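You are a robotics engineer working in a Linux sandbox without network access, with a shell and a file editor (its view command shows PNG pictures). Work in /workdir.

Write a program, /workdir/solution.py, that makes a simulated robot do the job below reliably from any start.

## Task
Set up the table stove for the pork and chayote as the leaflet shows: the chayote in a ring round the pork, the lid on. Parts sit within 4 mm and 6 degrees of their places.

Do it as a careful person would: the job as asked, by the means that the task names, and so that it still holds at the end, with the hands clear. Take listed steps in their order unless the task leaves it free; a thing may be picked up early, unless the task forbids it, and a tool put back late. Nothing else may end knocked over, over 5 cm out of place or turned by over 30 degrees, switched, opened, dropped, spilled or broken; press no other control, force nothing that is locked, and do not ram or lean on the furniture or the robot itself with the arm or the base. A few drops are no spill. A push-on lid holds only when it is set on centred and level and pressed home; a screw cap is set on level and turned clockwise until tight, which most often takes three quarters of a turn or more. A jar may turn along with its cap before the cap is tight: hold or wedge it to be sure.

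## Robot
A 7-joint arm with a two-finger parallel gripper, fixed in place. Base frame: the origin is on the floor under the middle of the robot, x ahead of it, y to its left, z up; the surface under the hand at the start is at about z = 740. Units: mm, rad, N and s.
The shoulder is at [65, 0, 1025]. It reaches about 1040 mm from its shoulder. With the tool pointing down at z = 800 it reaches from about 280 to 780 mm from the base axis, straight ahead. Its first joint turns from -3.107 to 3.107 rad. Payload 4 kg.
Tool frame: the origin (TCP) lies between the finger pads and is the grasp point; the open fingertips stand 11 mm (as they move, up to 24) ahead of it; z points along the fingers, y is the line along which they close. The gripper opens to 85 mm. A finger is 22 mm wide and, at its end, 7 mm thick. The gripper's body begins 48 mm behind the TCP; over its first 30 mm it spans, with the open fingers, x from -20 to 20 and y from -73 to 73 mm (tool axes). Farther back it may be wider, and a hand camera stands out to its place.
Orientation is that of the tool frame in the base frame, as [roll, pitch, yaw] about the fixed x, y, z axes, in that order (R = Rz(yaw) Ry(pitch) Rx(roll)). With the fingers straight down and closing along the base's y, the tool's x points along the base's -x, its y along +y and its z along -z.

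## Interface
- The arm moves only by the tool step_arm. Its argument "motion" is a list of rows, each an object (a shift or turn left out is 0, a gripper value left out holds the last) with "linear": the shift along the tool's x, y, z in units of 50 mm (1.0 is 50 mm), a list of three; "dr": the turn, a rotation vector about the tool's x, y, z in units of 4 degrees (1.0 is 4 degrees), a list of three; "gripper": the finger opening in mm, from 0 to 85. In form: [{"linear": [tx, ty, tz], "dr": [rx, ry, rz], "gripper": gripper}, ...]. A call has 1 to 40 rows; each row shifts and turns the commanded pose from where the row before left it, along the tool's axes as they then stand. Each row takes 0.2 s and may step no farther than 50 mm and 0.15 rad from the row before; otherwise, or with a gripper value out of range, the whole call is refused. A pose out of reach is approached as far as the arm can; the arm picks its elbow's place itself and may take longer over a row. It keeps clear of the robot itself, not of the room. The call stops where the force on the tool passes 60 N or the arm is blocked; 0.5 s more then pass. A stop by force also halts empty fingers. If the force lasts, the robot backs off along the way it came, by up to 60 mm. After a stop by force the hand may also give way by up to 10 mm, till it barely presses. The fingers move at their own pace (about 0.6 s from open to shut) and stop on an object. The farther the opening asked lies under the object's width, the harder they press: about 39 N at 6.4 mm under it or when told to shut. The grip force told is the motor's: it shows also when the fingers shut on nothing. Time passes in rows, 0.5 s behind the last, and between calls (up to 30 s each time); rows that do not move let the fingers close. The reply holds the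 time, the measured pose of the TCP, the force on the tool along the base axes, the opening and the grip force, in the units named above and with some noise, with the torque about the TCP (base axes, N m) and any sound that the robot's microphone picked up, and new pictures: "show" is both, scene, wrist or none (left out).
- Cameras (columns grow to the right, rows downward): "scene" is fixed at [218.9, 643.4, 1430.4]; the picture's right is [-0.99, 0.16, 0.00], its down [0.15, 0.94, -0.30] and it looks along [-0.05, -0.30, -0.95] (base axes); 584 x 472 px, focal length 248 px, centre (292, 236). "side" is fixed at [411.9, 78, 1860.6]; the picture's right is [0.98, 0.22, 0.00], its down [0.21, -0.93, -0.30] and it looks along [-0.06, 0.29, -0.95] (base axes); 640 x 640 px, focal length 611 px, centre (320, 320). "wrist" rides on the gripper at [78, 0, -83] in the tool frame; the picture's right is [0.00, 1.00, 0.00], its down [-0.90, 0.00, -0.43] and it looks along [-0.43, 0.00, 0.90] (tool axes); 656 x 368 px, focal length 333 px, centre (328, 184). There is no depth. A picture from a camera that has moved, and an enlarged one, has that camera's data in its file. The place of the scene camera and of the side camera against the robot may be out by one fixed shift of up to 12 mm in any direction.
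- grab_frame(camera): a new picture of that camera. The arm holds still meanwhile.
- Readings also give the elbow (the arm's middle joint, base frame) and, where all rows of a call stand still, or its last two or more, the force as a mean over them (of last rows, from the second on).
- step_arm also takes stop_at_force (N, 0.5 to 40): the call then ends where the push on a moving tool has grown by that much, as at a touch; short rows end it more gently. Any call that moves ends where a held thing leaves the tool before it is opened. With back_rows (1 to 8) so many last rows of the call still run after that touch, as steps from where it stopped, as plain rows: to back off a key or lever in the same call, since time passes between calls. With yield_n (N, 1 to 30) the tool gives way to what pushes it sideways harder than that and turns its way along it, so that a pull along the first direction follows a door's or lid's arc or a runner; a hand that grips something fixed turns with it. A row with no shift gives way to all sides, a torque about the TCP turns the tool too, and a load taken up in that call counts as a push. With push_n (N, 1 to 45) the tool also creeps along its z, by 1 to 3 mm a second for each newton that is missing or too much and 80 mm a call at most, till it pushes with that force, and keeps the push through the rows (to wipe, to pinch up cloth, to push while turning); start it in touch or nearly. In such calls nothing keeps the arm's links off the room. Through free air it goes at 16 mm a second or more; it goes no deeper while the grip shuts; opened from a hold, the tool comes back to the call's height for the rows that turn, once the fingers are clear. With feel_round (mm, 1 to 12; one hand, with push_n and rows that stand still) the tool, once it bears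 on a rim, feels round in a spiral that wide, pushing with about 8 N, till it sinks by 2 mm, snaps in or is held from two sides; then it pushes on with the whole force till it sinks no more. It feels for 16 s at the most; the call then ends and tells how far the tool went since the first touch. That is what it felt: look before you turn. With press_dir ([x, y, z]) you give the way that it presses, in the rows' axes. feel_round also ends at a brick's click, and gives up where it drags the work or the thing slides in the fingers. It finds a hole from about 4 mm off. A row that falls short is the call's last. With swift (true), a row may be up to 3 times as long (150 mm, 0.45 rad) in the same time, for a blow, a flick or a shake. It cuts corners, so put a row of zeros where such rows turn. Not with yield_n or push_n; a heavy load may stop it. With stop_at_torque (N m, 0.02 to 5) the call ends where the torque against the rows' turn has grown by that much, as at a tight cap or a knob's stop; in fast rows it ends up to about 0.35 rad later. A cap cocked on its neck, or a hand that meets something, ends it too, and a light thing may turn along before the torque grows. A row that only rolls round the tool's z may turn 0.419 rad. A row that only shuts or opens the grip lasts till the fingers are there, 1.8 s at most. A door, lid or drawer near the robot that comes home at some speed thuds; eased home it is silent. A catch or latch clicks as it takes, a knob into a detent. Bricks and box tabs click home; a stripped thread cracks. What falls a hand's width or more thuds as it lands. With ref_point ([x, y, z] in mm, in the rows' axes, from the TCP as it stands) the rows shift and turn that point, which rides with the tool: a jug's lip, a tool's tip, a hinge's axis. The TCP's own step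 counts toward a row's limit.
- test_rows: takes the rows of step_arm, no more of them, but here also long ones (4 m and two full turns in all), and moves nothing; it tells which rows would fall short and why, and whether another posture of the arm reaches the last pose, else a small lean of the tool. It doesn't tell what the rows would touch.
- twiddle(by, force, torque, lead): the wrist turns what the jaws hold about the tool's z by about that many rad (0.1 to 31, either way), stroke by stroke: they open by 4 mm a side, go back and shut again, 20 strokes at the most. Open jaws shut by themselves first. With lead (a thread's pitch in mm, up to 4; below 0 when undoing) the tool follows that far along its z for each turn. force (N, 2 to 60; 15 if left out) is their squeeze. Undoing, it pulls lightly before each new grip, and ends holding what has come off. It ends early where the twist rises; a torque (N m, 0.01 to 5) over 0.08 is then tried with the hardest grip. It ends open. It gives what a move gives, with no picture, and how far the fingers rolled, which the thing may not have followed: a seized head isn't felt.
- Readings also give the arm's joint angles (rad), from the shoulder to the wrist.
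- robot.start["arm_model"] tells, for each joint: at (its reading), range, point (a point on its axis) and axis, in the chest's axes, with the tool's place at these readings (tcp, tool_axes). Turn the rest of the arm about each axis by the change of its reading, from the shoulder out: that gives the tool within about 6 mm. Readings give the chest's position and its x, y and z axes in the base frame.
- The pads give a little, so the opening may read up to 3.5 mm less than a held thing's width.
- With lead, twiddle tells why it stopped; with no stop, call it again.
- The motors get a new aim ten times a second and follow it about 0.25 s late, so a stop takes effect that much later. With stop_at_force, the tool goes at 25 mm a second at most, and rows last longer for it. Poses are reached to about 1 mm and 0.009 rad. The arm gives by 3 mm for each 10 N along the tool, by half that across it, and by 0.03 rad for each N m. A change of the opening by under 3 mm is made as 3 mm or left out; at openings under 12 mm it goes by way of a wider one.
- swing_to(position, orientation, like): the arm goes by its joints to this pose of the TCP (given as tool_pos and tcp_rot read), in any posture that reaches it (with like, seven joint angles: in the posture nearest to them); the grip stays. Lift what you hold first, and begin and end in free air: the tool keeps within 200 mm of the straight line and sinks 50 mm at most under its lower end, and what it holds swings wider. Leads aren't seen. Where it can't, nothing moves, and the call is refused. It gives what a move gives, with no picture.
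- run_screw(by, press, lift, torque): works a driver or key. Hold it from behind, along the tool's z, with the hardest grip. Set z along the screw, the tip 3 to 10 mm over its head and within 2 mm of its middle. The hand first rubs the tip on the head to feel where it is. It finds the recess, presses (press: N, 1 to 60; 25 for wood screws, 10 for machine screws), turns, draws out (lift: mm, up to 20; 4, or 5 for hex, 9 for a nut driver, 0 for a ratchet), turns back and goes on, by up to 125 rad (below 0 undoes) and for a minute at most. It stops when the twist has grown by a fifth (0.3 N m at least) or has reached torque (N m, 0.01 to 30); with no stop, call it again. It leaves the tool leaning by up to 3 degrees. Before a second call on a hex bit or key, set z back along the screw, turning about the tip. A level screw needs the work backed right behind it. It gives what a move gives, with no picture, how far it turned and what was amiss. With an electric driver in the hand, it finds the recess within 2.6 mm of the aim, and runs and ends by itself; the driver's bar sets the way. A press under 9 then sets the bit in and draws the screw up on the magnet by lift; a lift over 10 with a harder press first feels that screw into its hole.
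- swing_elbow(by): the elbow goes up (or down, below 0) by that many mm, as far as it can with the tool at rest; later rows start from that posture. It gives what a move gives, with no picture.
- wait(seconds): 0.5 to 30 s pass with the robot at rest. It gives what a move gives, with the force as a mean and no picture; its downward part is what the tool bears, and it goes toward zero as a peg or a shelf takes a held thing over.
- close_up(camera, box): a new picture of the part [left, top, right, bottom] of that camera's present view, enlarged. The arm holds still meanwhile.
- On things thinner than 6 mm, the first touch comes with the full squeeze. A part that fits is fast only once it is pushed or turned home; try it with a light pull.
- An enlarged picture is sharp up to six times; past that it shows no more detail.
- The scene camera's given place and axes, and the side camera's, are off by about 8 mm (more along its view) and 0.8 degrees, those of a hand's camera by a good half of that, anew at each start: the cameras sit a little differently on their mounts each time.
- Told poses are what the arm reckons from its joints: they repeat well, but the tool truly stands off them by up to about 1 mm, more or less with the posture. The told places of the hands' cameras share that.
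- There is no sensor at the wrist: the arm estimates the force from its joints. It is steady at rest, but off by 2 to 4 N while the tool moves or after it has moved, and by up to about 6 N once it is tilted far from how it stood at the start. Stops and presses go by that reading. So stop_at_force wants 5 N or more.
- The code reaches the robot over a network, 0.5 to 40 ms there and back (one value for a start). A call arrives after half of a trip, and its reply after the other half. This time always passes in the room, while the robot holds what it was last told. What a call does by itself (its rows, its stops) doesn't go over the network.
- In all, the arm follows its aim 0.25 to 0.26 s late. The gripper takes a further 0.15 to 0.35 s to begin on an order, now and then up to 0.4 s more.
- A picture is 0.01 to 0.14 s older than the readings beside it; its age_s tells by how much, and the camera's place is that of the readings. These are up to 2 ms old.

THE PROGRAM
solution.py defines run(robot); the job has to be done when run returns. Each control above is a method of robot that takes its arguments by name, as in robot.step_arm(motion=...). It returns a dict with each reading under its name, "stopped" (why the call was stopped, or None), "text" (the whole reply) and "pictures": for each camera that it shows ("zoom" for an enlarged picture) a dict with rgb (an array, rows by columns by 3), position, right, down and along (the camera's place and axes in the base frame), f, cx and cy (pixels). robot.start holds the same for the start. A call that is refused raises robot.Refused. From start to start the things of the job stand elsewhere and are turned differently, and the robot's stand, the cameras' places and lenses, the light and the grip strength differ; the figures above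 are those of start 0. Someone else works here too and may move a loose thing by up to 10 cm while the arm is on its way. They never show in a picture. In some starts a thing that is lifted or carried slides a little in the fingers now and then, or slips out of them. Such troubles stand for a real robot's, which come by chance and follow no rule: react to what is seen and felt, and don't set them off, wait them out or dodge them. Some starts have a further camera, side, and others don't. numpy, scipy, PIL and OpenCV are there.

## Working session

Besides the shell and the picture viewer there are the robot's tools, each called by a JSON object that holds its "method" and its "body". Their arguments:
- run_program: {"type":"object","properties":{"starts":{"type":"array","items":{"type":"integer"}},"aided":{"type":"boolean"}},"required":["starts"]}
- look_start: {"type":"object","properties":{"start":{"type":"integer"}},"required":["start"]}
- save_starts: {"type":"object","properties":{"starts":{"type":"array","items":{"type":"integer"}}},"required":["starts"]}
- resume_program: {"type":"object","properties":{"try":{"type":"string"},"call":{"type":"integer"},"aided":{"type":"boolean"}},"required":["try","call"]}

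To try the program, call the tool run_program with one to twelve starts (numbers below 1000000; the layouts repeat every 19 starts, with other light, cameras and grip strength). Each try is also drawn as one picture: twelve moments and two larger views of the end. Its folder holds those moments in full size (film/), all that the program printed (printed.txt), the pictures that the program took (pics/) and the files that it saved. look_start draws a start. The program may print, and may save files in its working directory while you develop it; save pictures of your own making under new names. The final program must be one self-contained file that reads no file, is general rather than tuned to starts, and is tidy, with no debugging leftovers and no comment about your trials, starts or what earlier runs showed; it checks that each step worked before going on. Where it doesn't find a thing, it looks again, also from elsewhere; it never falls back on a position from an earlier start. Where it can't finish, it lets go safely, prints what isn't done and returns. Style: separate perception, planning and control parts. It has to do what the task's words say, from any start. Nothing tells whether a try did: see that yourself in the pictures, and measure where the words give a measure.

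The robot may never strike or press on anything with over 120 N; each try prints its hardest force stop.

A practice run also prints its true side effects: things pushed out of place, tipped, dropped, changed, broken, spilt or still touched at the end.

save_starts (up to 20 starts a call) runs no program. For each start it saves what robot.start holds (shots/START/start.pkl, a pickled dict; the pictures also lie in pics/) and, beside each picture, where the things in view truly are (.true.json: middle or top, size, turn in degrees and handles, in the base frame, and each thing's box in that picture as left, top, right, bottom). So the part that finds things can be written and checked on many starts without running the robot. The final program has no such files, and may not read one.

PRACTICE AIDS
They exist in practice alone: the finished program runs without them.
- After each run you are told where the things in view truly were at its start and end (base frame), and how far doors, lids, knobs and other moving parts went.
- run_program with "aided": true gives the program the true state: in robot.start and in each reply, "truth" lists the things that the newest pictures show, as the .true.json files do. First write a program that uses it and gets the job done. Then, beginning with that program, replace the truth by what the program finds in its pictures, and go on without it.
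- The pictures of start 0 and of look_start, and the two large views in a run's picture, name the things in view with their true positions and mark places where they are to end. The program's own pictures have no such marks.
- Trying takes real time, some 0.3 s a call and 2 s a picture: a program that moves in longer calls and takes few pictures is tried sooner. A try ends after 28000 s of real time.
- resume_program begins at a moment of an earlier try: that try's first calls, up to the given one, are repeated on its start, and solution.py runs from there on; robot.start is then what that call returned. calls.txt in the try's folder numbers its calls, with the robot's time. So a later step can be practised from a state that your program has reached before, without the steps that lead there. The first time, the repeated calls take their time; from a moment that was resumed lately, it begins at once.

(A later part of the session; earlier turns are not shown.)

```bash
cd /workdir/dev; cat src/3_perception.py
```

```text
# ======================================================================================
# Perception
# ======================================================================================

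FAR, NEAR = (9, 6, 4, 2.5, 1.5, 1), (3, 2, 1.2, 0.8)    # how far edges are sought, pass by pass
LEVEL = (20, 20, 10, 1e-3, 1e-3, 20)                    # spread of a fit that must not tilt
SLIDE = (20, 20, 1e-3, 1e-3, 1e-3, 20)                  # and of one that keeps its height, too


@dataclass(eq=False)
class Thing:
    kind: Kind
    pose: np.ndarray
    placed: bool = False
    failed_grasps: list = field(default_factory=list)

    @property
    def origin(self):
        return self.pose[:3, 3]

    @property
    def corners(self):
        return apply(self.pose, self.kind.body.corners)

    @property
    def middle(self):
        corners = self.corners
        return (corners.min(0) + corners.max(0)) / 2

    @property
    def alternatives(self):
        """Its pose, and those that it may be mistaken for."""
        return [self.pose] + [self.pose @ change for change in self.kind.lookalikes]

    def update(self, pose):
        """Takes a new measurement; grasps that failed get a new chance if it has moved."""
        if apart(self.pose, pose)[0] > 4:
            self.failed_grasps.clear()
        self.pose = pose

    def distance(self, points):
        return self.kind.body.distance(apply(inv(self.pose), points))

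    def hides(self, points, eye):
        back = inv(self.pose)
        return self.kind.body.hides(apply(back, points), apply(back, eye), 0)


@dataclass
class Calibration:
    """What the readings do not tell: the camera's seat, the joints' zeros, the colour cast."""
    seat: np.ndarray = field(default_factory=lambda: shift(*CAMERA[:3, :3].T @ CAMERA[:3, 3]))
    zeros: np.ndarray = field(default_factory=lambda: np.zeros(5))
    gains: np.ndarray = field(default_factory=lambda: np.ones(3))

    @property
    def deviation(self):
        return np.r_[step_between(Calibration().seat, self.seat), self.zeros]

    def adjust(self, step):
        deviation = self.deviation + step
        self.seat, self.zeros = nudged(Calibration().seat, deviation[:6]), deviation[6:]

    def balance(self, views):
        """Takes the commonest of the greyish colours for grey."""
        pixels = np.vstack([view.rgb[::4, ::4].reshape(-1, 3) for view in views])
        logs = np.log(pixels[(pixels.min(1) > 70) & (pixels.max(1) < 245)].astype(float))
        tints, cast = logs - logs.mean(1, keepdims=True), np.zeros(3)
        for radius in (0.2, 0.14, 0.1, 0.07):
            greyish = tints[norm(tints - cast, axis=1) < radius]
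            cast = np.median(greyish, axis=0) if len(greyish) else cast
        self.gains = np.exp(cast.min() - cast)


class View:
    """A picture of the hand camera, with the hand as it stood."""

    def __init__(self, picture, told_tool, hinges, gap, calibration):
        self.rgb, self.calibration = np.asarray(picture["rgb"]), calibration
        self.fingers = fingers(round(np.clip(gap, 0, 85)))
        axes = np.array([picture["right"], picture["down"], picture["along"]]).T
        self.anchor = frame(Rotation.from_matrix(axes).as_matrix(), told_tool[:3, 3])
        self.camera_levers = levers(self.anchor @ calibration.seat, hinges)
        self.told_tool, self.tool_levers = told_tool, levers(told_tool, hinges)
        self.focal, self.centre = picture["f"], np.array([picture["cx"], picture["cy"]]) - 0.5
        self.size = np.array(self.rgb.shape[1::-1])
        self._blurred = {}

    @property
    def tool(self):
        return nudged(self.told_tool, self.tool_levers @ self.calibration.zeros)

    @property
    def camera(self):
        told = self.anchor @ self.calibration.seat
        return nudged(told, self.camera_levers @ self.calibration.zeros)

    @property
    def eye(self):
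        return self.camera[:3, 3]

    def project(self, points):
        local = apply(inv(self.camera), points)
        return local[..., :2] / np.maximum(local[..., 2:], 1) * self.focal + self.centre

    def scale(self, point):
        """Pixels per mm at the point."""
        return self.focal / max(30, apply(inv(self.camera), point)[2])

    def frames(self, points):
        pixels = self.project(points)
        return ((pixels > 3) & (pixels < self.size - 4)).all(-1)

    def sees(self, points, things=()):
        seen = self.frames(points)
        screens = [(self.fingers, self.tool, 2.0)] + [(t.kind.body, t.pose, 0.5) for t in things]
        for body, pose, margin in screens:
            if seen.any():
                back = inv(pose)
                seen[seen] = ~body.hides(apply(back, points[seen]), apply(back, self.eye), margin)
        return seen

    def lab(self, blur):
        if blur not in self._blurred:
            balanced = (self.rgb * self.calibration.gains / 255).astype(np.float32)
            lab = cv2.cvtColor(balanced, cv2.COLOR_RGB2Lab)
            self._blurred[blur] = cv2.GaussianBlur(lab, (0, 0), blur)
        return self._blurred[blur]

    def likeness(self, colour):
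        """0 to 1 for each pixel."""
        light, a, b = np.moveaxis(self.lab(0.8), 2, 0)
        off = abs(wrapped(np.degrees(np.arctan2(b, a)) - colour.hue))
        strength = np.hypot(a, b) / (light + 16) / colour.strength
        return ramp(off, colour.leeway + 4, colour.leeway - 4) * ramp(strength, 0.75, 1.25)

    @cached_property
    def unobstructed(self):
        mask = np.ones(self.rgb.shape[:2], np.float32)
        for hull in self.fingers.hulls:
            pixels = self.project(apply(self.tool, hull.points)).astype(np.int32)
            cv2.fillConvexPoly(mask, cv2.convexHull(pixels), 0)
        return cv2.erode(mask, np.ones((11, 11)), borderType=cv2.BORDER_CONSTANT, borderValue=0)


def sample(image, pixels, border=cv2.BORDER_REPLICATE):
    return cv2.remap(image, pixels.astype(np.float32), None, cv2.INTER_LINEAR, borderMode=border)


class EdgeMatch:
    """For each visible piece of a part's outline, the likeliest edge near it in one view."""

    def __init__(self, view, points, spans, pose, reach):
        self.view, self.points = view, points
        pixels = view.project(apply(pose, points))
        along = view.project(apply(pose, points + spans)) - pixels
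        self.scale = view.scale(apply(pose, points.mean(0)))
        self.lengths = norm(along, axis=1) / self.scale
        along /= norm(along, axis=1, keepdims=True) + 1e-9
        self.normals = along[:, ::-1] * (-1, 1)

        window = max(2.0, reach * self.scale)
        blur = 0.8 if window < 7 else 1.6 if window < 18 else 3.2
        stride = blur / 1.6
        offsets = stride * np.arange(-int(2 * window / stride) - 2, int(2 * window / stride) + 3)
        across = pixels[:, None] + self.normals[:, None] * offsets[:, None]
        profiles = np.mean([sample(view.lab(blur), across + along[:, None] * blur * k)
                            for k in (-3, -1, 1, 3)], axis=0) * (0.6, 1, 1)
        slopes = norm(profiles[:, 2:] - profiles[:, :-2], axis=2)
        before, at, after, offsets = slopes[:, :-2], slopes[:, 1:-1], slopes[:, 2:], offsets[2:-2]
        is_peak = (at > before) & (at >= after)
        merit = is_peak * np.sqrt(at) * np.exp(-0.5 * (offsets / window) ** 2)
        best = np.arange(len(points)), merit.argmax(1)
        bend = np.minimum(before[best] - 2 * at[best] + after[best], -1e-6)
        between = np.clip((before[best] - after[best]) / (2 * bend), -1, 1)
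        found = offsets[best[1]] + stride * between
        self.edges = pixels + self.normals * found[:, None]
        self.trust = ramp(at[best], 0.5, 2.5) * (merit[best] > 0)

    def misses(self, pose):
        pixels = self.view.project(apply(pose, self.points))
        return ((pixels - self.edges) * self.normals).sum(1) / self.scale

    def jacobian(self, pose):
        """How the misses change with a step of the part, and with one of the calibration."""
        relative = inv(self.view.camera) @ pose
        local = apply(relative, self.points)
        pull = np.c_[self.normals, -(self.normals * local[:, :2]).sum(1) / local[:, 2]]
        pull *= self.view.focal / self.scale / local[:, 2:]
        own = pull @ relative[:3, :3]
        camera = -np.c_[pull, np.radians(np.cross(local, pull))]
        zeros = camera @ self.view.camera_levers
        return np.c_[own, np.radians(np.cross(self.points, own)), camera, zeros]

    def found_length(self, pose):
        tolerance = max(0.6, 1.0 / self.scale)
        return self.lengths @ (self.trust * ramp(abs(self.misses(pose)) / tolerance, 1.5, 0.5))


def match_edges(kind, pose, views, reach, others):
    others = [thing for thing in others if thing.distance(pose[:3, 3]) < 170]
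    matches = []
    for view in views:
        eye = apply(inv(pose), view.eye)
        points, spans = kind.outline.facing(eye)
        seen = view.sees(apply(pose, points), others)
        seen[seen] = ~kind.body.hides(points[seen], eye, -0.6)
        if seen.sum() >= 6:
            matches.append(EdgeMatch(view, points[seen], spans[seen], pose, reach))
    return matches


def normal_equations(matches, pose, reach):
    """Robust least squares for a step of the part (first six) and of the calibration."""
    normal, slope = np.zeros((17, 17)), np.zeros(17)
    for match in matches:
        misses, jacobian = match.misses(pose), match.jacobian(pose)
        noise = max(0.4 * reach, 0.5 / match.scale)
        weights = match.trust * match.lengths / 10 / (noise ** 2 + misses ** 2)
        normal += jacobian.T * weights @ jacobian
        slope += jacobian.T @ (weights * misses)
    return normal, slope


def fit(kind, guess, views, reaches=NEAR, others=(), spread=(20, 20, 10, 8, 8, 20)):
    """Moves the part's outline onto the views' edges; returns the pose and the share found.

    The spread tells how far the guess may be off, along and about each of the part's axes.
    """
    firmness = np.array(spread, float) ** -2
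    if kind.spin_axis is not None:
        firmness[3 + kind.spin_axis] = 1e6
    pose, matches = guess, []
    for reach in reaches:
        matches = match_edges(kind, pose, views, reach, others)
        for _ in range(4):
            normal, slope = normal_equations(matches, pose, reach)
            slope = slope[:6] + firmness * step_between(guess, pose)
            pose = nudged(pose, -np.linalg.solve(normal[:6, :6] + np.diag(firmness), slope))
    visible = sum(match.lengths.sum() for match in matches)
    return pose, sum(match.found_length(pose) for match in matches) / (visible + 10)


def calibrate(things, views, reaches):
    """Fits the views' calibration together with the poses of the things."""
    calibration, firmness = views[0].calibration, np.repeat((6, 0.8, 0.12), (3, 3, 5)) ** -2
    for reach in reaches:
        matches = [match_edges(t.kind, t.pose, views, reach, set(things) - {t}) for t in things]
        for _ in range(4):
            total, pull, responses = np.diag(firmness), firmness * calibration.deviation, []
            for thing, found in zip(things, matches):
                normal, slope = normal_equations(found, thing.pose, reach)
                tipping = 1e8 if tilt(thing.pose) < 0.1 else 0.02
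                give = inv(normal[:6, :6] + np.diag([0.01, 0.01, 0.05, tipping, tipping, 0.01]))
                responses.append((give @ slope[:6], give @ normal[:6, 6:]))
                total += normal[6:, 6:] - normal[6:, :6] @ give @ normal[:6, 6:]
                pull += slope[6:] - normal[6:, :6] @ give @ slope[:6]
            step = -np.linalg.solve(total, pull)
            calibration.adjust(step)
            for thing, (own, coupled) in zip(things, responses):
                thing.pose = nudged(thing.pose, -own - coupled @ step)


def colour_share(kind, pose, views):
    """How much of the part shows its colour; 1 for a part that has none of its own."""
    if kind.colour is None:
        return 1.0
    points = apply(pose, 0.6 * kind.body.corners if kind.soft else kind.paint)
    shares = [sample(view.likeness(kind.colour), view.project(points[seen])[None])[0]
              for view in views for seen in [view.sees(points)] if seen.any()]
    return np.concatenate(shares).mean() if shares else 0.0


class TopView:
    """The views laid onto a level plane."""
    CELL = 3.0

    def __init__(self, views, middle, radius, height):
        steps = np.arange(-radius, radius, self.CELL)
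        x, y = np.meshgrid(middle[0] + steps, middle[1] + steps)
        self.points = np.dstack([x, y, np.full(x.shape, height)])
        self.views, self.pixels = views, [view.project(self.points) for view in views]
        self.weights = []
        for view, pixels in zip(views, self.pixels):
            steepness = (view.eye[2] - height) / norm(self.points - view.eye, axis=2)
            shown = sample(view.unobstructed, pixels, cv2.BORDER_CONSTANT)
            self.weights.append(shown * steepness ** 8)

    def _blend(self, maps):
        total = sum(weight * image for weight, image in zip(self.weights, maps))
        return total / (sum(self.weights) + 1e-3)

    def likeness(self, colour):
        return self._blend([sample(view.likeness(colour), pixels)
                            for view, pixels in zip(self.views, self.pixels)]).astype(np.float32)

    def edges(self):
        """Edges as complex numbers whose angle is twice their normal's."""
        maps = []
        for view, pixels in zip(self.views, self.pixels):
            dy, dx = np.gradient(sample(view.lab(0.8), pixels), axis=(0, 1))
            maps.append(((dx + 1j * dy) ** 2).sum(2) / ((dx ** 2 + dy ** 2).sum(2) + 16))
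        return self._blend(maps)


def peaks(score, spacing, count):
    """Indices of the highest local maxima."""
    rows, columns = np.nonzero((score == ndimage.maximum_filter(score, spacing)) & (score > 0.05))
    order = np.argsort(-score[rows, columns])[:count]
    return list(zip(rows[order], columns[order]))


def rough_poses(kind, views, middle, radius, floor):
    """Where the part's outline and colour, as seen from above, agree best with the views."""
    lift = floor - kind.bottom(np.eye(4))
    top = TopView(views, middle, radius, lift + kind.face)
    eye = np.array([0, 0, 3000.0])
    points, spans = kind.outline.facing(eye)
    seen = ~kind.body.hides(points, eye, -0.6)
    points, along = points[seen], spans[seen, 0] + 1j * spans[seen, 1]
    normals = -along ** 2 / (abs(along) + 1e-9) / abs(along).sum()
    edges = top.edges()
    likeness = top.likeness(kind.colour) if kind.colour else None
    half = int(1.3 * norm(points[:, :2], axis=1).max() / top.CELL) + 4

    def agreement(image, spots, weights, yaw):
        kernel = np.zeros((2 * half + 1, 2 * half + 1), np.float32)
        x, y, _ = np.round(apply(turn(z=yaw), spots) / top.CELL).astype(int).T + half
        np.add.at(kernel, (y, x), weights)
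        return cv2.filter2D(image.astype(np.float32), -1, cv2.GaussianBlur(kernel, (0, 0), 0.8),
                            borderType=cv2.BORDER_CONSTANT)

    best, best_yaw = np.zeros(edges.shape), np.zeros(edges.shape)
    for yaw in np.arange(0, kind.period, 4):
        turned = normals * np.exp(2j * np.radians(yaw))
        score = (agreement(edges.real, points, turned.real, yaw)
                 + agreement(edges.imag, points, turned.imag, yaw))
        if kind.colour:
            weights = np.r_[np.full(len(kind.paint), 0.6 / len(kind.paint)),
                            np.full(len(points), -0.4 / len(points))]
            score += agreement(likeness, np.vstack([kind.paint, 1.3 * points]), weights, yaw)
        best_yaw[score > best], best = yaw, np.maximum(best, score)
    return [upright(*top.points[cell][:2], lift, best_yaw[cell]) for cell in peaks(best, 15, 6)]


def best_fit(kind, guesses, views, others):
    best, best_rank = (None, 0.0), 0.0
    for guess in guesses:
        pose, share = fit(kind, guess, views, FAR, others)
        coloured = colour_share(kind, pose, views)
        if coloured > 0.25 and share * (1 + coloured) > best_rank:
            best, best_rank = (pose, share), share * (1 + coloured)
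    return best


def levelled(kind, pose, share, views, others):
    """The fit of the part lying level, if that explains the views about as well."""
    if tilt(pose) < 14:
        guess = upright(*pose[:3, 3], heading(pose[:, 0]))
        level, level_share = fit(kind, guess, views, NEAR, others, LEVEL)
        if level_share > share - (0.07 if kind.soft else 0.02):
            return level, max(share, level_share)
    return pose, share


def is_free(kind, pose, others):
    """Whether the part could lie there beside the other things."""
    core = apply(pose, 0.6 * kind.cloud[::40] + 0.4 * kind.cloud.mean(0))
    return all((thing.distance(core) < -2).mean() < 0.15 for thing in others)


def find_part(kind, views, middle, radius, floors, others):
    """A rough pose of a rigid part, or None."""
    guesses = [pose for floor in floors for pose in rough_poses(kind, views, middle, radius, floor)
               if is_free(kind, pose, others)]
    pose, share = best_fit(kind, guesses, views, others)
    return pose if share > 0.75 * kind.fair_fit else None


def rocked(kind, pose, views, others):
    """The fit near the pose; tipping the part frees an outline that has caught a foreign edge."""
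    face = shift(z=kind.face)
    best, best_share = fit(kind, pose, views, NEAR, others)
    for tip in circle(6, 0, sides=4):
        other, share = fit(kind, pose @ face @ turn(*tip) @ inv(face), views, NEAR, others)
        if share > best_share + 0.08:
            best, best_share = other, share
    return best, best_share


def measure_part(thing, views, others):
    """The pose of a rigid part by close views of where it was, or None."""
    kind = thing.kind
    radius = norm(kind.body.corners, axis=1).max() + 50
    fresh = rough_poses(kind, views, thing.origin, radius, kind.bottom(thing.pose))[:1]
    fresh = [pose for pose in fresh if norm(pose[:2, 3] - thing.origin[:2]) < 40]
    pose, _ = best_fit(kind, thing.alternatives + fresh, views, others)
    if pose is None:
        return None
    pose, share = levelled(kind, *rocked(kind, pose, views, others), views, others)
    return pose if share > kind.fair_fit else None


def glimpse(thing, view, others):
    """The pose of a part at the fingers by one view, or None if it is not about where expected."""
    def merit(found):
        return found[1] - np.dot(apart(found[0], thing.pose), (0.015, 0.012))

    slides = [(0, 0, 0), (0, 0, -5), (0, 0, -10), 5 * view.tool[:3, 0], -5 * view.tool[:3, 0]]
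    tries = [(thing.pose, (1.5, 1, 0.8)), (thing.pose, (5, 3) + NEAR)]
    tries += [(shift(*slide) @ thing.pose, (3,) + NEAR) for slide in slides]
    pose, share = max((fit(thing.kind, guess, [view], reaches, others, (3, 3, 2, 3, 3, 6))
                       for guess, reaches in tries), key=merit)
    return pose if share > 0.6 * thing.kind.fair_fit else None


def food_spots(kind, views, middle, radius, floor):
    """Middles of the patches that have a food's colour and about its size."""
    top = TopView(views, middle, radius, floor + 12)
    likeness = top.likeness(kind.colour)
    score = cv2.GaussianBlur(likeness, (0, 0), 3) - cv2.GaussianBlur(likeness, (0, 0), 14)
    return [top.points[cell] for cell in peaks(score, 9, 24) if score[cell] > 0.3]


class Silhouettes:
    """A food's patches of colour in close views, as maps of the distance from their borders."""

    def __init__(self, kind, views, middle):
        self.kind, self.views, self.maps = kind, views, []
        for view in views:
            mask = (view.likeness(kind.colour) > 0.5).astype(np.uint8)
            mask = cv2.morphologyEx(mask, cv2.MORPH_CLOSE, np.ones((5, 5)))
            holes, _ = ndimage.label(mask == 0)
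            mask[np.bincount(holes.ravel())[holes] < 120 * view.scale(middle) ** 2] = 1
            mask = cv2.morphologyEx(mask, cv2.MORPH_OPEN, np.ones((5, 5)))
            distance = (cv2.distanceTransform(1 - mask, cv2.DIST_L2, 5)
                        - cv2.distanceTransform(mask, cv2.DIST_L2, 5))
            distance = cv2.GaussianBlur(np.clip(distance, -200, 200), (0, 0), 1.5)
            dy, dx = np.gradient(distance)
            self.maps.append(np.dstack([distance / np.float32(view.scale(middle)), dx, dy]))

    def settle(self, rotations, origin):
        """Fits a piece from each of many orientations at once; returns the poses, best first."""
        origins = np.tile(origin, (len(rotations), 1))
        directions = circle(1, 0, sides=14)[:, :2]
        for softness in (8, 6, 4, 3, 2, 2, 1.5, 1.5):
            corners = self.kind.body.corners @ rotations.transpose(0, 2, 1)
            normal, slope = np.diag([1, 1, 1, 60 * softness, 60 * softness, 30 * softness]), 0
            cost = length = 0
            for view, distances in zip(self.views, self.maps):
                outermost = (view.project(corners + origins[:, None]) @ directions.T).argmax(1)
                a = np.take_along_axis(corners, outermost[..., None], 1)
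                sides = np.roll(a, 1, axis=1) - a
                rim = np.concatenate([a + t * sides for t in (0.1, 0.5, 0.9)], axis=1)
                lengths = np.tile(norm(sides @ view.camera[:3, :2], axis=2), 3)
                found = sample(distances, view.project(rim + origins[:, None]))
                misses, pull = found[..., 0], found[..., 1:] @ view.camera[:3, :2].T
                jacobian = np.concatenate([pull, np.cross(rim, pull)], axis=2)
                weights = lengths / (1 + (misses / softness) ** 2)
                weighted = (jacobian * weights[..., None]).transpose(0, 2, 1)
                normal, slope = normal + weighted @ jacobian, slope + weighted @ misses[..., None]
                cost, length = cost + (weights * misses ** 2).sum(1), length + lengths.sum(1)
            steps = -np.linalg.solve(normal, slope)[..., 0]
            origins = origins + steps[:, :3]
            rotations = Rotation.from_rotvec(steps[:, 3:]).as_matrix() @ rotations
        return [frame(rotations[k], origins[k]) for k in np.argsort(cost / length)]


def distinct(poses, count):
    kept = []
    for pose in poses:
        if len(kept) < count and all(apart(pose, other)[1] > 12 for other in kept):
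            kept.append(pose)
    return kept


LEVEL_TURNS = np.array([turn(z=yaw)[:3, :3] for yaw in range(0, 360, 15)])
ALL_TURNS = Rotation.random(500, random_state=0).as_matrix()


def find_food(kind, views, spot, others):
    """The pose of the piece at the spot, however it lies, and the share of its outline found."""
    silhouettes = Silhouettes(kind, views, spot)
    pose, share = None, 0.0
    for turns, count in ((LEVEL_TURNS, 4), (ALL_TURNS, 8)):
        for guess in distinct(silhouettes.settle(turns, spot), count):
            candidate, found = fit(kind, guess, views, NEAR, others)
            candidate, found = levelled(kind, candidate, found, views, others)
            found *= ramp(colour_share(kind, candidate, views), 0.3, 0.6)
            found -= 0.06 * tilt(candidate) / 180
            if found > share and is_free(kind, candidate, others):
                pose, share = candidate, found
        if share > 0.78 and tilt(pose) < 5:
            break
    return pose, share


def measure_food(piece, views, others):
    """The pose of a piece by close views, or None; it is sought afresh if it fits badly."""
    kind = piece.kind
    pose, share = levelled(kind, *fit(kind, piece.pose, views, NEAR, others), views, others)
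    if share < 0.72:
        fresh, fresh_share = find_food(kind, views, piece.origin, others)
        if fresh_share > (share + 0.1 * piece.placed if share > kind.fair_fit else share):
            pose, share = fresh, fresh_share
    return pose if share > kind.fair_fit and colour_share(kind, pose, views) > 0.4 else None
```

```bash
cd /workdir/dev; cat src/4_planning.py
```

```text
# ======================================================================================
# Planning
# ======================================================================================

OVERHEAD = TABLE + 290      # the tool clears everything on the table at this height
APPROACH = 55.0             # length of the last, straight stretch to a part
SQUEEZE = 4.3               # how far under its width food is gripped


def wrist(tool):
    """The wrist's place, from the shoulder."""
    return apply(tool, (0, 0, -HAND_LENGTH)) - SHOULDER


def lean_and_yaw(tool):
    """Splits the tool's orientation into a lean (a level rotation vector) and a yaw."""
    axis = np.array([tool[1, 2], -tool[0, 2], 0])
    lean = axis / max(norm(axis), 1e-9) * (180 - tilt(tool))
    return lean, heading((turn(*-lean) @ tool)[:, 0])


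def wrist_twist(tool):
    return wrapped(lean_and_yaw(tool)[1] - heading(wrist(tool)))


def posture(tool, swivel=0.0):
    """The joint angles for the pose, with the elbow that far to the right of straight up."""
    def twist_bend_twist(link):
        first, bend = heading(link[:, 2]), tilt(link)
        return first, bend, heading((inv(turn(z=first) @ turn(y=bend)) @ link)[:, 0])

    reach = wrist(tool)
    cosine = (reach @ reach - UPPER_ARM ** 2 - FOREARM ** 2) / (2 * UPPER_ARM * FOREARM)
    bend = np.arccos(np.clip(cosine, -1, 1))
    rise = np.arctan2(FOREARM * np.sin(bend), UPPER_ARM + FOREARM * np.cos(bend))
    shoulder, elbow = np.degrees([np.arctan2(norm(reach[:2]), reach[2]) - rise, bend])
    upper_arm = turn(*swivel * reach / norm(reach)) @ turn(z=heading(reach)) @ turn(y=shoulder)
    first = twist_bend_twist(upper_arm) if swivel else (heading(reach), shoulder, 0)
    last = twist_bend_twist(inv(upper_arm @ turn(y=elbow)) @ tool @ turn(z=180))
    return np.array([*first, elbow, *last]) * (1, 1, -1, 1, -1, 1, -1)


def strain(tool):
    """0 for an easy pose, more towards the arm's limits, infinite beyond them."""
    reach = norm(wrist(tool))
    if not 256 < reach < 727 or norm(wrist(tool)[:2]) < 180:
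        return np.inf
    joints, twist = posture(tool), wrist_twist(tool)
    twist = max(abs(twist), abs(twist + wrapped(joints[6] - twist)))
    if twist > 167 + 20 * ramp(reach, 720, 620) or joints[5] > 112:
        return np.inf
    return (3 * ramp(reach, 705, 727) + 2 * ramp(reach, 285, 256) + 4 * ramp(twist, 140, 185)
            + 3 * ramp(abs(joints[4]), 60, 120) + twist / 400)


def way(start, end, pace, swivel, twist=0.0):
    """Poses along the straight line, turning the way round that keeps the last joint in range."""
    (lean0, yaw0), (lean1, _) = lean_and_yaw(start), lean_and_yaw(end)
    twist0 = twist + wrapped(wrist_twist(start) - twist)
    yaw = wrist_twist(end) - twist0
    yaw = wrapped(yaw) if abs(wrapped(yaw)) < 25 and abs(twist0 + wrapped(yaw)) < 192 else yaw
    yaw += wrapped(heading(wrist(end)) - heading(wrist(start)))
    line = end[:3, 3] - start[:3, 3]
    n = int(np.ceil(max(1, norm(line) / pace, (abs(yaw) + norm(lean1 - lean0)) / swivel)))
    return [shift(*start[:3, 3] + t * line) @ turn(*lean0 + t * (lean1 - lean0))
            @ turn(z=yaw0 + t * yaw) @ DOWN for t in np.arange(1, n + 1) / n]


def raised(tool, height):
    """The pose at that height or above, drawn in towards the robot as far as its reach asks."""
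    tool = shift(z=max(0.0, height - tool[2, 3])) @ tool
    reach = wrist(tool)
    level = norm(reach[:2])
    excess = max(0.0, level - np.sqrt(724 ** 2 - reach[2] ** 2))
    return shift(*-excess * reach[:2] / level) @ tool


def viewpoint(target, beyond, left, yaw=0.0, height=OVERHEAD):
    """The tool's pose for a view of the target, as near as the arm allows to the one asked.

    The camera stands beyond and left of the target by those angles, as seen from the robot.
    """
    outward = turn(z=heading(target - SHOULDER))
    for change in sorted(range(-48, 49, 4), key=abs):
        lean = outward @ turn(-left, beyond + change)
        tool = lean @ turn(z=yaw) @ DOWN @ turn(y=17)
        offset = apply(tool, CAMERA[:3, 3])
        distance = (height + offset[2] - target[2]) / lean[2, 2]
        tool = shift(*target + distance * lean[:3, 2] - offset) @ tool
        if strain(tool) < 3:
            return tool
    return None


class Scene:
    """What is known to be on the table."""

    def __init__(self):
        self.things = []
        self.level_spots = []       # where parts lay level before they were taken

    def all(self, *kinds):
        return [thing for thing in self.things if thing.kind in kinds]

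    def others(self, thing):
        return [other for other in self.things if other is not thing]

    def lacks(self, kind):
        return len(self.all(kind)) < len(dict(STEPS)[kind])

    @property
    def stove(self):
        return self.all(STOVE)[0]

    @property
    def table(self):
        return self.stove.origin[2]

    @property
    def hob(self):
        """The middle of the pan's floor, once the pan is in its place."""
        return apply(self.stove.pose, (HOB, 0, PAN_FLOOR))

    def vacate(self, kind, pose):
        """Notes the spot that a part was taken from, if it lay level on a board."""
        board = self.table + BOARD
        level = tilt(pose) < 1 and abs(kind.bottom(pose) - board) < 2.5
        if level and kind not in (CARTRIDGE, COVER):
            self.level_spots.append(np.r_[pose[:2, 3], board])

    def obstacles(self, thing):
        """Points on all other things, and on a slope behind the stove that shields the leaflet."""
        slope = [(x, 105 + 0.45 * z, min(z, 255))
                 for x in range(-270, 271, 12) for z in range(0, 520, 12)]
        return np.vstack([apply(self.stove.pose, slope)]
                         + [apply(other.pose, other.kind.cloud) for other in self.others(thing)])

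    def in_the_way(self, thing, goal):
        """Loose things that lie where the part is to go."""
        points = apply(goal, thing.kind.cloud[::3])
        return [other for other in self.others(thing)
                if (other.kind.soft or not other.placed) and other.distance(points).min() < -0.5]

    def is_bare(self, thing):
        """Whether most of the part shows from above."""
        hidden = [other.hides(thing.corners, thing.origin + (0, 0, 1000))
                  for other in self.others(thing) if other.kind is not STOVE]
        return np.any(hidden, axis=0).mean() < 0.3

    def could_lie_at(self, spot):
        x, y, z = apply(inv(self.stove.pose), spot)
        borne = z < 40 or any(thing.distance(spot) < 30 for thing in self.things)
        return borne and (y < 150 or abs(x) > 330) and norm(spot[:2] - SHOULDER[:2]) < 900


@dataclass(eq=False)
class Grasp:
    pose: np.ndarray    # the tool in the part's frame
    width: float
    opening: float
    closing: float
    cost: float

    @property
    def spot(self):
        """The middle of where the pads touch, in the part's frame."""
        return apply(self.pose, (0, 0, fingertip(self.width) - 8))

    @property
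    def release(self):
        return self.width + (5.5 if self.width > 20 else 10)


def rigid_grasps(seats, width, openings, pitches=(0, 6, 12, 18, 25, 33)):
    """Each seat is a cost and a frame at the fingertips, with y along the closing line."""
    grasps = []
    for (cost, seat), flip, pitch in product(seats, (0, 180), {*pitches, *-np.array(pitches)}):
        corner_dip = 11 * np.sin(np.radians(abs(pitch)))
        tips = seat @ upright(0, 0, corner_dip, flip) @ DOWN @ turn(y=pitch)
        pose = tips @ shift(z=-fingertip(width))
        looks_away = pose[:3, 0] @ seat[:3, 3] > 30
        grasps += [Grasp(pose, width, opening, 0, cost + abs(pitch) / 8 + 2 * k + looks_away)
                   for k, opening in enumerate(openings)]
    return grasps


def food_grasps(kind, middle, closings, depths):
    """Grasps from all round; each closing line is a cost, a yaw and a roll."""
    skin, grasps = kind.body.surface(0.8), []
    for (cost, yaw, roll), flip, pitch, (k, depth) in product(
            closings, (0, 180), (-7, 7, *range(-165, 181, 15)), enumerate(depths)):
        seat = upright(*middle, yaw) @ turn(x=roll) @ turn(z=flip)
        tips = seat @ DOWN @ turn(y=pitch) @ shift(z=depth)
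        x, y, z = apply(inv(tips), skin).T
        between = y[(abs(x) < 11) & (z < 0)]
        width = np.ptp(between)
        pose = tips @ shift(0, between.min() + width / 2, -fingertip(width))
        closing = width - SQUEEZE - 0.4 * ramp(abs(pitch), 7, 30)
        awkward = cost + min(abs(pitch), 60) / 8 + k
        grasps += [Grasp(pose, width, width + spare, closing, awkward + tight)
                   for spare, tight in ((11, 0), (6, 1.5))]
    return grasps


@lru_cache(maxsize=None)
def grasps_of(kind):
    if kind is CARTRIDGE:
        seats = [(abs(y - 12) / 8 + abs(roll) / 10, turn(y=roll) @ upright(0, y, -2.5, 90))
                 for y in (12, -2, 28) for roll in (0, -3, 3, -8, 8, -15, 15, -30, 30)]
        return rigid_grasps(seats, 66.6, (85, 75))
    if kind is COVER:
        by_sides = rigid_grasps([(0, upright(19, 0, 52.5, 90))], 14, (38,))
        return by_sides + rigid_grasps([(5, upright(19, 0, 52.5))], 50, (70,))
    if kind is SUPPORT:
        seats = [(0, turn(z=a) @ shift(53, 0, 18)) for a in range(45, 360, 90)]
        return rigid_grasps(seats, 5.8, (28,))
    if kind is BURNER:
        seats = [(z / 3, upright(0, 0, z, a)) for z in (3, 6) for a in range(0, 180, 20)]
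        return rigid_grasps(seats, 55, (72, 63))
    if kind is LID:
        return rigid_grasps([(0, upright(0, 0, 35, a)) for a in range(0, 180, 20)], 35.5, (55,))
    if kind is PAN:
        seats = [(abs(a) / 25, turn(z=a) @ shift(0, -105.6, 34) @ turn(x=9))
                 for a in range(-171, 180, 18) if abs(a) > 20]
        grasps = rigid_grasps(seats, 3.5, (26,))
        for grasp in grasps:
            grasp.cost += 2 * (grasp.pose[1, 0] > 0)        # the camera would miss the handle
        return grasps
    if kind is CHAYOTE:
        closings = [(0, -4.2, -5), (0.2, -4.2, 0), (5, 91.3, 0)]
        return food_grasps(kind, (-1, 0, -2), closings, (2.5, -1))
    return food_grasps(kind, (0, 0, 0), [(0, 95.5, 0), (3, 0, 0)], (5, 2, -1))


@dataclass
class Plan:
    thing: Thing
    grasp: Grasp
    goals: list
    take: np.ndarray    # the tool at the part
    put: np.ndarray     # the tool at the goal
    retreat: float      # how far the hand comes and goes along its fingers at the part
    cost: float


def corridor(tool, length):
    """How a held part leaves a place: straight up, then back along the fingers."""
    lifted = shift(z=22) @ tool
    return [lifted, raised(lifted @ shift(z=22 - length), 0)]


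def threshold(scene, thing, tool, length):
    """The corridor's outer end; that of the cover lies beyond the pan that overhangs it."""
    end = corridor(tool, length)[-1]
    if thing.kind is COVER and any(norm(pan.origin - scene.hob) < 50 for pan in scene.all(PAN)):
        outward = tool[:2, 3] - scene.hob[:2]
        end = raised(shift(*outward * max(0.0, 210 / norm(outward) - 1)) @ end, 0)
    return end


def hand_corners(gap):
    return np.vstack([fingers(round(gap)).corners, PALM.corners])


def hand_bottom(tool, gap):
    return apply(tool, hand_corners(gap))[:, 2].min()


def crowding(poses, gap, obstacles, least_room=0.3):
    """0 if the hand has room at all the poses, more where it is tight, infinite if it collides."""
    room = np.inf
    for pose in poses:
        local = apply(inv(pose), obstacles)
        local = local[(abs(local[:, 0]) < 125) & (abs(local[:, 1]) < 90) & (local[:, 2] < 35)]
        room = min(room, fingers(round(gap)).distance(local).min(initial=room),
                   PALM.distance(local[local[:, 2] < -45]).min(initial=np.inf) - 4)
        if room < least_room:
            return np.inf
    return 8 * max(0.0, 1 - room / 5) ** 2


def taking_cost(scene, thing, grasp, obstacles):
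    """The cost of reaching the part with a grasp, and the length of the straight way in."""
    take = thing.pose @ grasp.pose
    lowest = min(hand_bottom(take, grasp.width), hand_bottom(take, grasp.opening))
    if lowest < min(thing.kind.bottom(thing.pose), scene.table + BOARD) + 1.5:
        return np.inf, APPROACH
    cost = 6 * ramp(lowest, scene.table + BOARD + 2, scene.table + BOARD - 3)
    for failed in thing.failed_grasps:
        cost += 8 * ramp(apart(grasp.pose, failed.pose)[1], 50, 0)
    for retreat in (APPROACH, 3 * APPROACH):
        way_in = [take @ shift(z=-back) for back in np.linspace(0, retreat, 5)]
        if strain(way_in[-1]) == np.inf:
            break
        above = [raised(way_in[-1], way_in[-1][2, 3] + up) for up in (35, 70, 110)]
        tight = crowding(way_in + corridor(take, retreat) + above, grasp.opening, obstacles)
        if tight < np.inf:
            return cost + tight, retreat
    return np.inf, APPROACH


def leaning_cost(tool):
    lean = 180 - tilt(tool)
    return lean / 10 if lean < 58 else np.inf


def working_strain(tool):
    return max(strain(tool), strain(tool @ shift(z=-APPROACH)))


def putting_cost(put, grasp, obstacles, least_room=0.3):
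    poses = [put @ shift(z=-back) for back in (0, 12, 30, APPROACH)] + corridor(put, APPROACH)
    return crowding(poses, grasp.release, obstacles, least_room)


def nearby(points, pose):
    return points[norm(points[:, :2] - pose[:2, 3], axis=1) < 330]


def plan_transfer(scene, thing, goals):
    """The cheapest way to bring the part to one of the goals, each a cost and a pose; or None."""
    obstacles, options = scene.obstacles(thing), []
    for grasp in grasps_of(thing.kind):
        take = thing.pose @ grasp.pose
        if leaning_cost(take) < np.inf and (cost := working_strain(take)) < np.inf:
            cost += grasp.cost + leaning_cost(take)
            options += [(cost + extra + leaning_cost(goal @ grasp.pose), grasp, goal)
                        for extra, goal in goals]
    around, takings, best = nearby(obstacles, thing.pose), {}, None
    for cost, grasp, goal in sorted(options, key=lambda option: option[0]):
        limit = best.cost if best else np.inf
        if cost >= limit:
            break
        if grasp not in takings:
            takings[grasp] = taking_cost(scene, thing, grasp, around)
        taking, retreat = takings[grasp]
        cost, put = cost + taking, goal @ grasp.pose
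        if cost < limit and hand_bottom(put, grasp.width) > thing.kind.bottom(goal) + 1:
            cost += working_strain(put)
            if cost < limit:
                cost += putting_cost(put, grasp, nearby(obstacles, goal))
            if cost < limit:
                best = Plan(thing, grasp, goals, thing.pose @ grasp.pose, put, retreat, cost)
    return best


def settled_hold(kind, grasp, gripped, seen):
    """How the part will sit in the hand once it rests.

    The pads centre and align it, and a rigid part's sag across them springs back; of the other
    changes that the camera sees, those count that stand out of its noise.
    """
    gripped = shift(y=-apply(gripped, grasp.spot)[1]) @ gripped
    pads = shift(*apply(gripped, grasp.spot))
    change = step_between(pads, seen @ inv(gripped) @ pads)
    noise = np.array((0.6, 0.6, 0.6, 3, 1, 4) if kind.soft else (0.6, 3, 0.6, 6, 0.4, 0.6))
    return nudged(pads, change * ramp(abs(change), noise, 2 * noise)) @ inv(pads) @ gripped


def plan_put(scene, thing, hold, grasp, goals, planned):
    """The tool's pose near the planned one for the part as it really sits in the hand; or None."""
    obstacles, best, least = nearby(scene.obstacles(thing), planned), None, np.inf
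    for cost, goal in goals:
        put = goal @ inv(hold)
        angle = apart(put, planned)[1]
        if angle < 30:
            cost += leaning_cost(put) + working_strain(put) + angle / 20
            if cost < least:
                cost += putting_cost(put, grasp, obstacles, -1.5)
            if cost < least:
                best, least = put, cost
    return best


def carrying_way(scene, thing, hold, start, end):
    """Up, across and down, just high enough for the hand and its load to clear everything."""
    def cells(points):
        return tuple(np.clip(points[:, :2] / 10 + 150, 0, 299).astype(int).T)

    obstacles, heights = scene.obstacles(thing), np.full((300, 300), scene.table + 2 * BOARD)
    np.maximum.at(heights, cells(obstacles), obstacles[:, 2])
    heights = ndimage.maximum_filter(heights, 5) + 20
    load = np.vstack([apply(hold, thing.kind.cloud[::15]), hand_corners(85)])
    lowest = max(start[2, 3], end[2, 3])
    for height in np.arange(lowest, max(lowest, OVERHEAD) + 70, 12):
        ends = raised(start, height), raised(end, height)
        swept = np.vstack([apply(pose, load) for pose in way(*ends, 25, 6, wrist_twist(start))])
        if (swept[:, 2] > heights[cells(swept)]).all():
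            break
    return [*ends, end]


def equivalent_goals(kind, goal):
    """Ways to set a part down that end at the goal: turned if it is symmetric, leaning if food.

    A leaning piece rights itself about a point under its middle as it is let go.
    """
    if kind.soft:
        pivot, floor = shift(z=0.45 * kind.bottom(np.eye(4))), kind.bottom(goal)
        leans = product((0, -3, -6, -7.5, -9, -12, 3, 6), (0, -4, 4, -8, 8))
        return [(abs(x) / 3 + abs(y) / 2,
                 kind.resting(goal @ pivot @ turn(x, y) @ inv(pivot), floor)) for x, y in leans]
    if kind.spin_axis == 1:
        return [(abs(roll) / 3, goal @ turn(y=roll)) for roll in (0, -15, 15, -30, 30)]
    return [(0, goal @ turn(z=yaw)) for yaw in np.arange(0, 360, max(kind.period, 15))]


def staging_spots(scene, thing):
    """Free, level spots within easy reach."""
    others, extent = scene.others(thing), norm(thing.kind.body.corners, axis=1).max()

    def room(spot):
        return min(other.distance(spot + (0, 0, z)) for other in others for z in (10, 150)) - extent

    def merit(spot):
        return min(room(spot), 70) - abs(norm(spot[:2] - SHOULDER[:2]) - 450) / 20

    spots = sorted((spot for spot in scene.level_spots if room(spot) > 15), key=merit)[-3:]
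    if not thing.kind.soft and not thing.placed:
        spots.append(np.r_[thing.origin[:2], thing.origin[2] + thing.kind.bottom(np.eye(4))])
    return spots


def staging_goals(scene, thing):
    """Poses from which the part is easier to take: elsewhere, turned, or more upright."""
    kind, yaws = thing.kind, range(-180, 180, 30)
    if kind is PAN:
        return [(abs(yaw) / 8, scene.stove.pose @ PAN_PLACE @ turn(z=yaw))
                for yaw in range(-45, 136, 15) if abs(yaw) > 15]
    goals = []
    for spot, yaw in product(staging_spots(scene, thing), yaws):
        turns = [(0, turn(z=yaw))]
        if kind.soft and tilt(thing.pose) > 60:
            turns += [(roll / 4, turn(z=yaw) @ turn(x=sign * roll)) for roll in (20, 40, 90)
                      for sign in (-1, 1) if roll < tilt(thing.pose) - 30]
            turns.append((25, turn(z=yaw) @ frame(thing.pose[:3, :3], 0)))
        for cost, orientation in turns:
            pose = kind.resting(shift(*spot) @ orientation, spot[2] + 1)
            outward = apply(turn(z=-heading(spot - SHOULDER)), pose[:3, 2])[0]
            if np.greater(apart(pose, thing.pose), (30, 45)).any():
                goals.append((cost + 6 * abs(outward), pose))
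    return goals


def misfit(thing, goal):
    """Distance and angle of a part from its goal, leaving out what its symmetry hides.

    A part that rests in its place has the right height, so 2 mm are put down to the camera.
    """
    kind, change = thing.kind, inv(goal) @ thing.pose
    if kind.spin_axis is not None:
        angle = np.degrees(np.arccos(min(1, change[kind.spin_axis, kind.spin_axis])))
    else:
        angle = min(apart(change, turn(z=yaw))[1] for yaw in np.arange(0, 360, kind.period))
    x, y, z = thing.origin - goal[:3, 3]
    return norm([x, y, 1.6 * max(0.0, abs(z) - 2)]), angle
```

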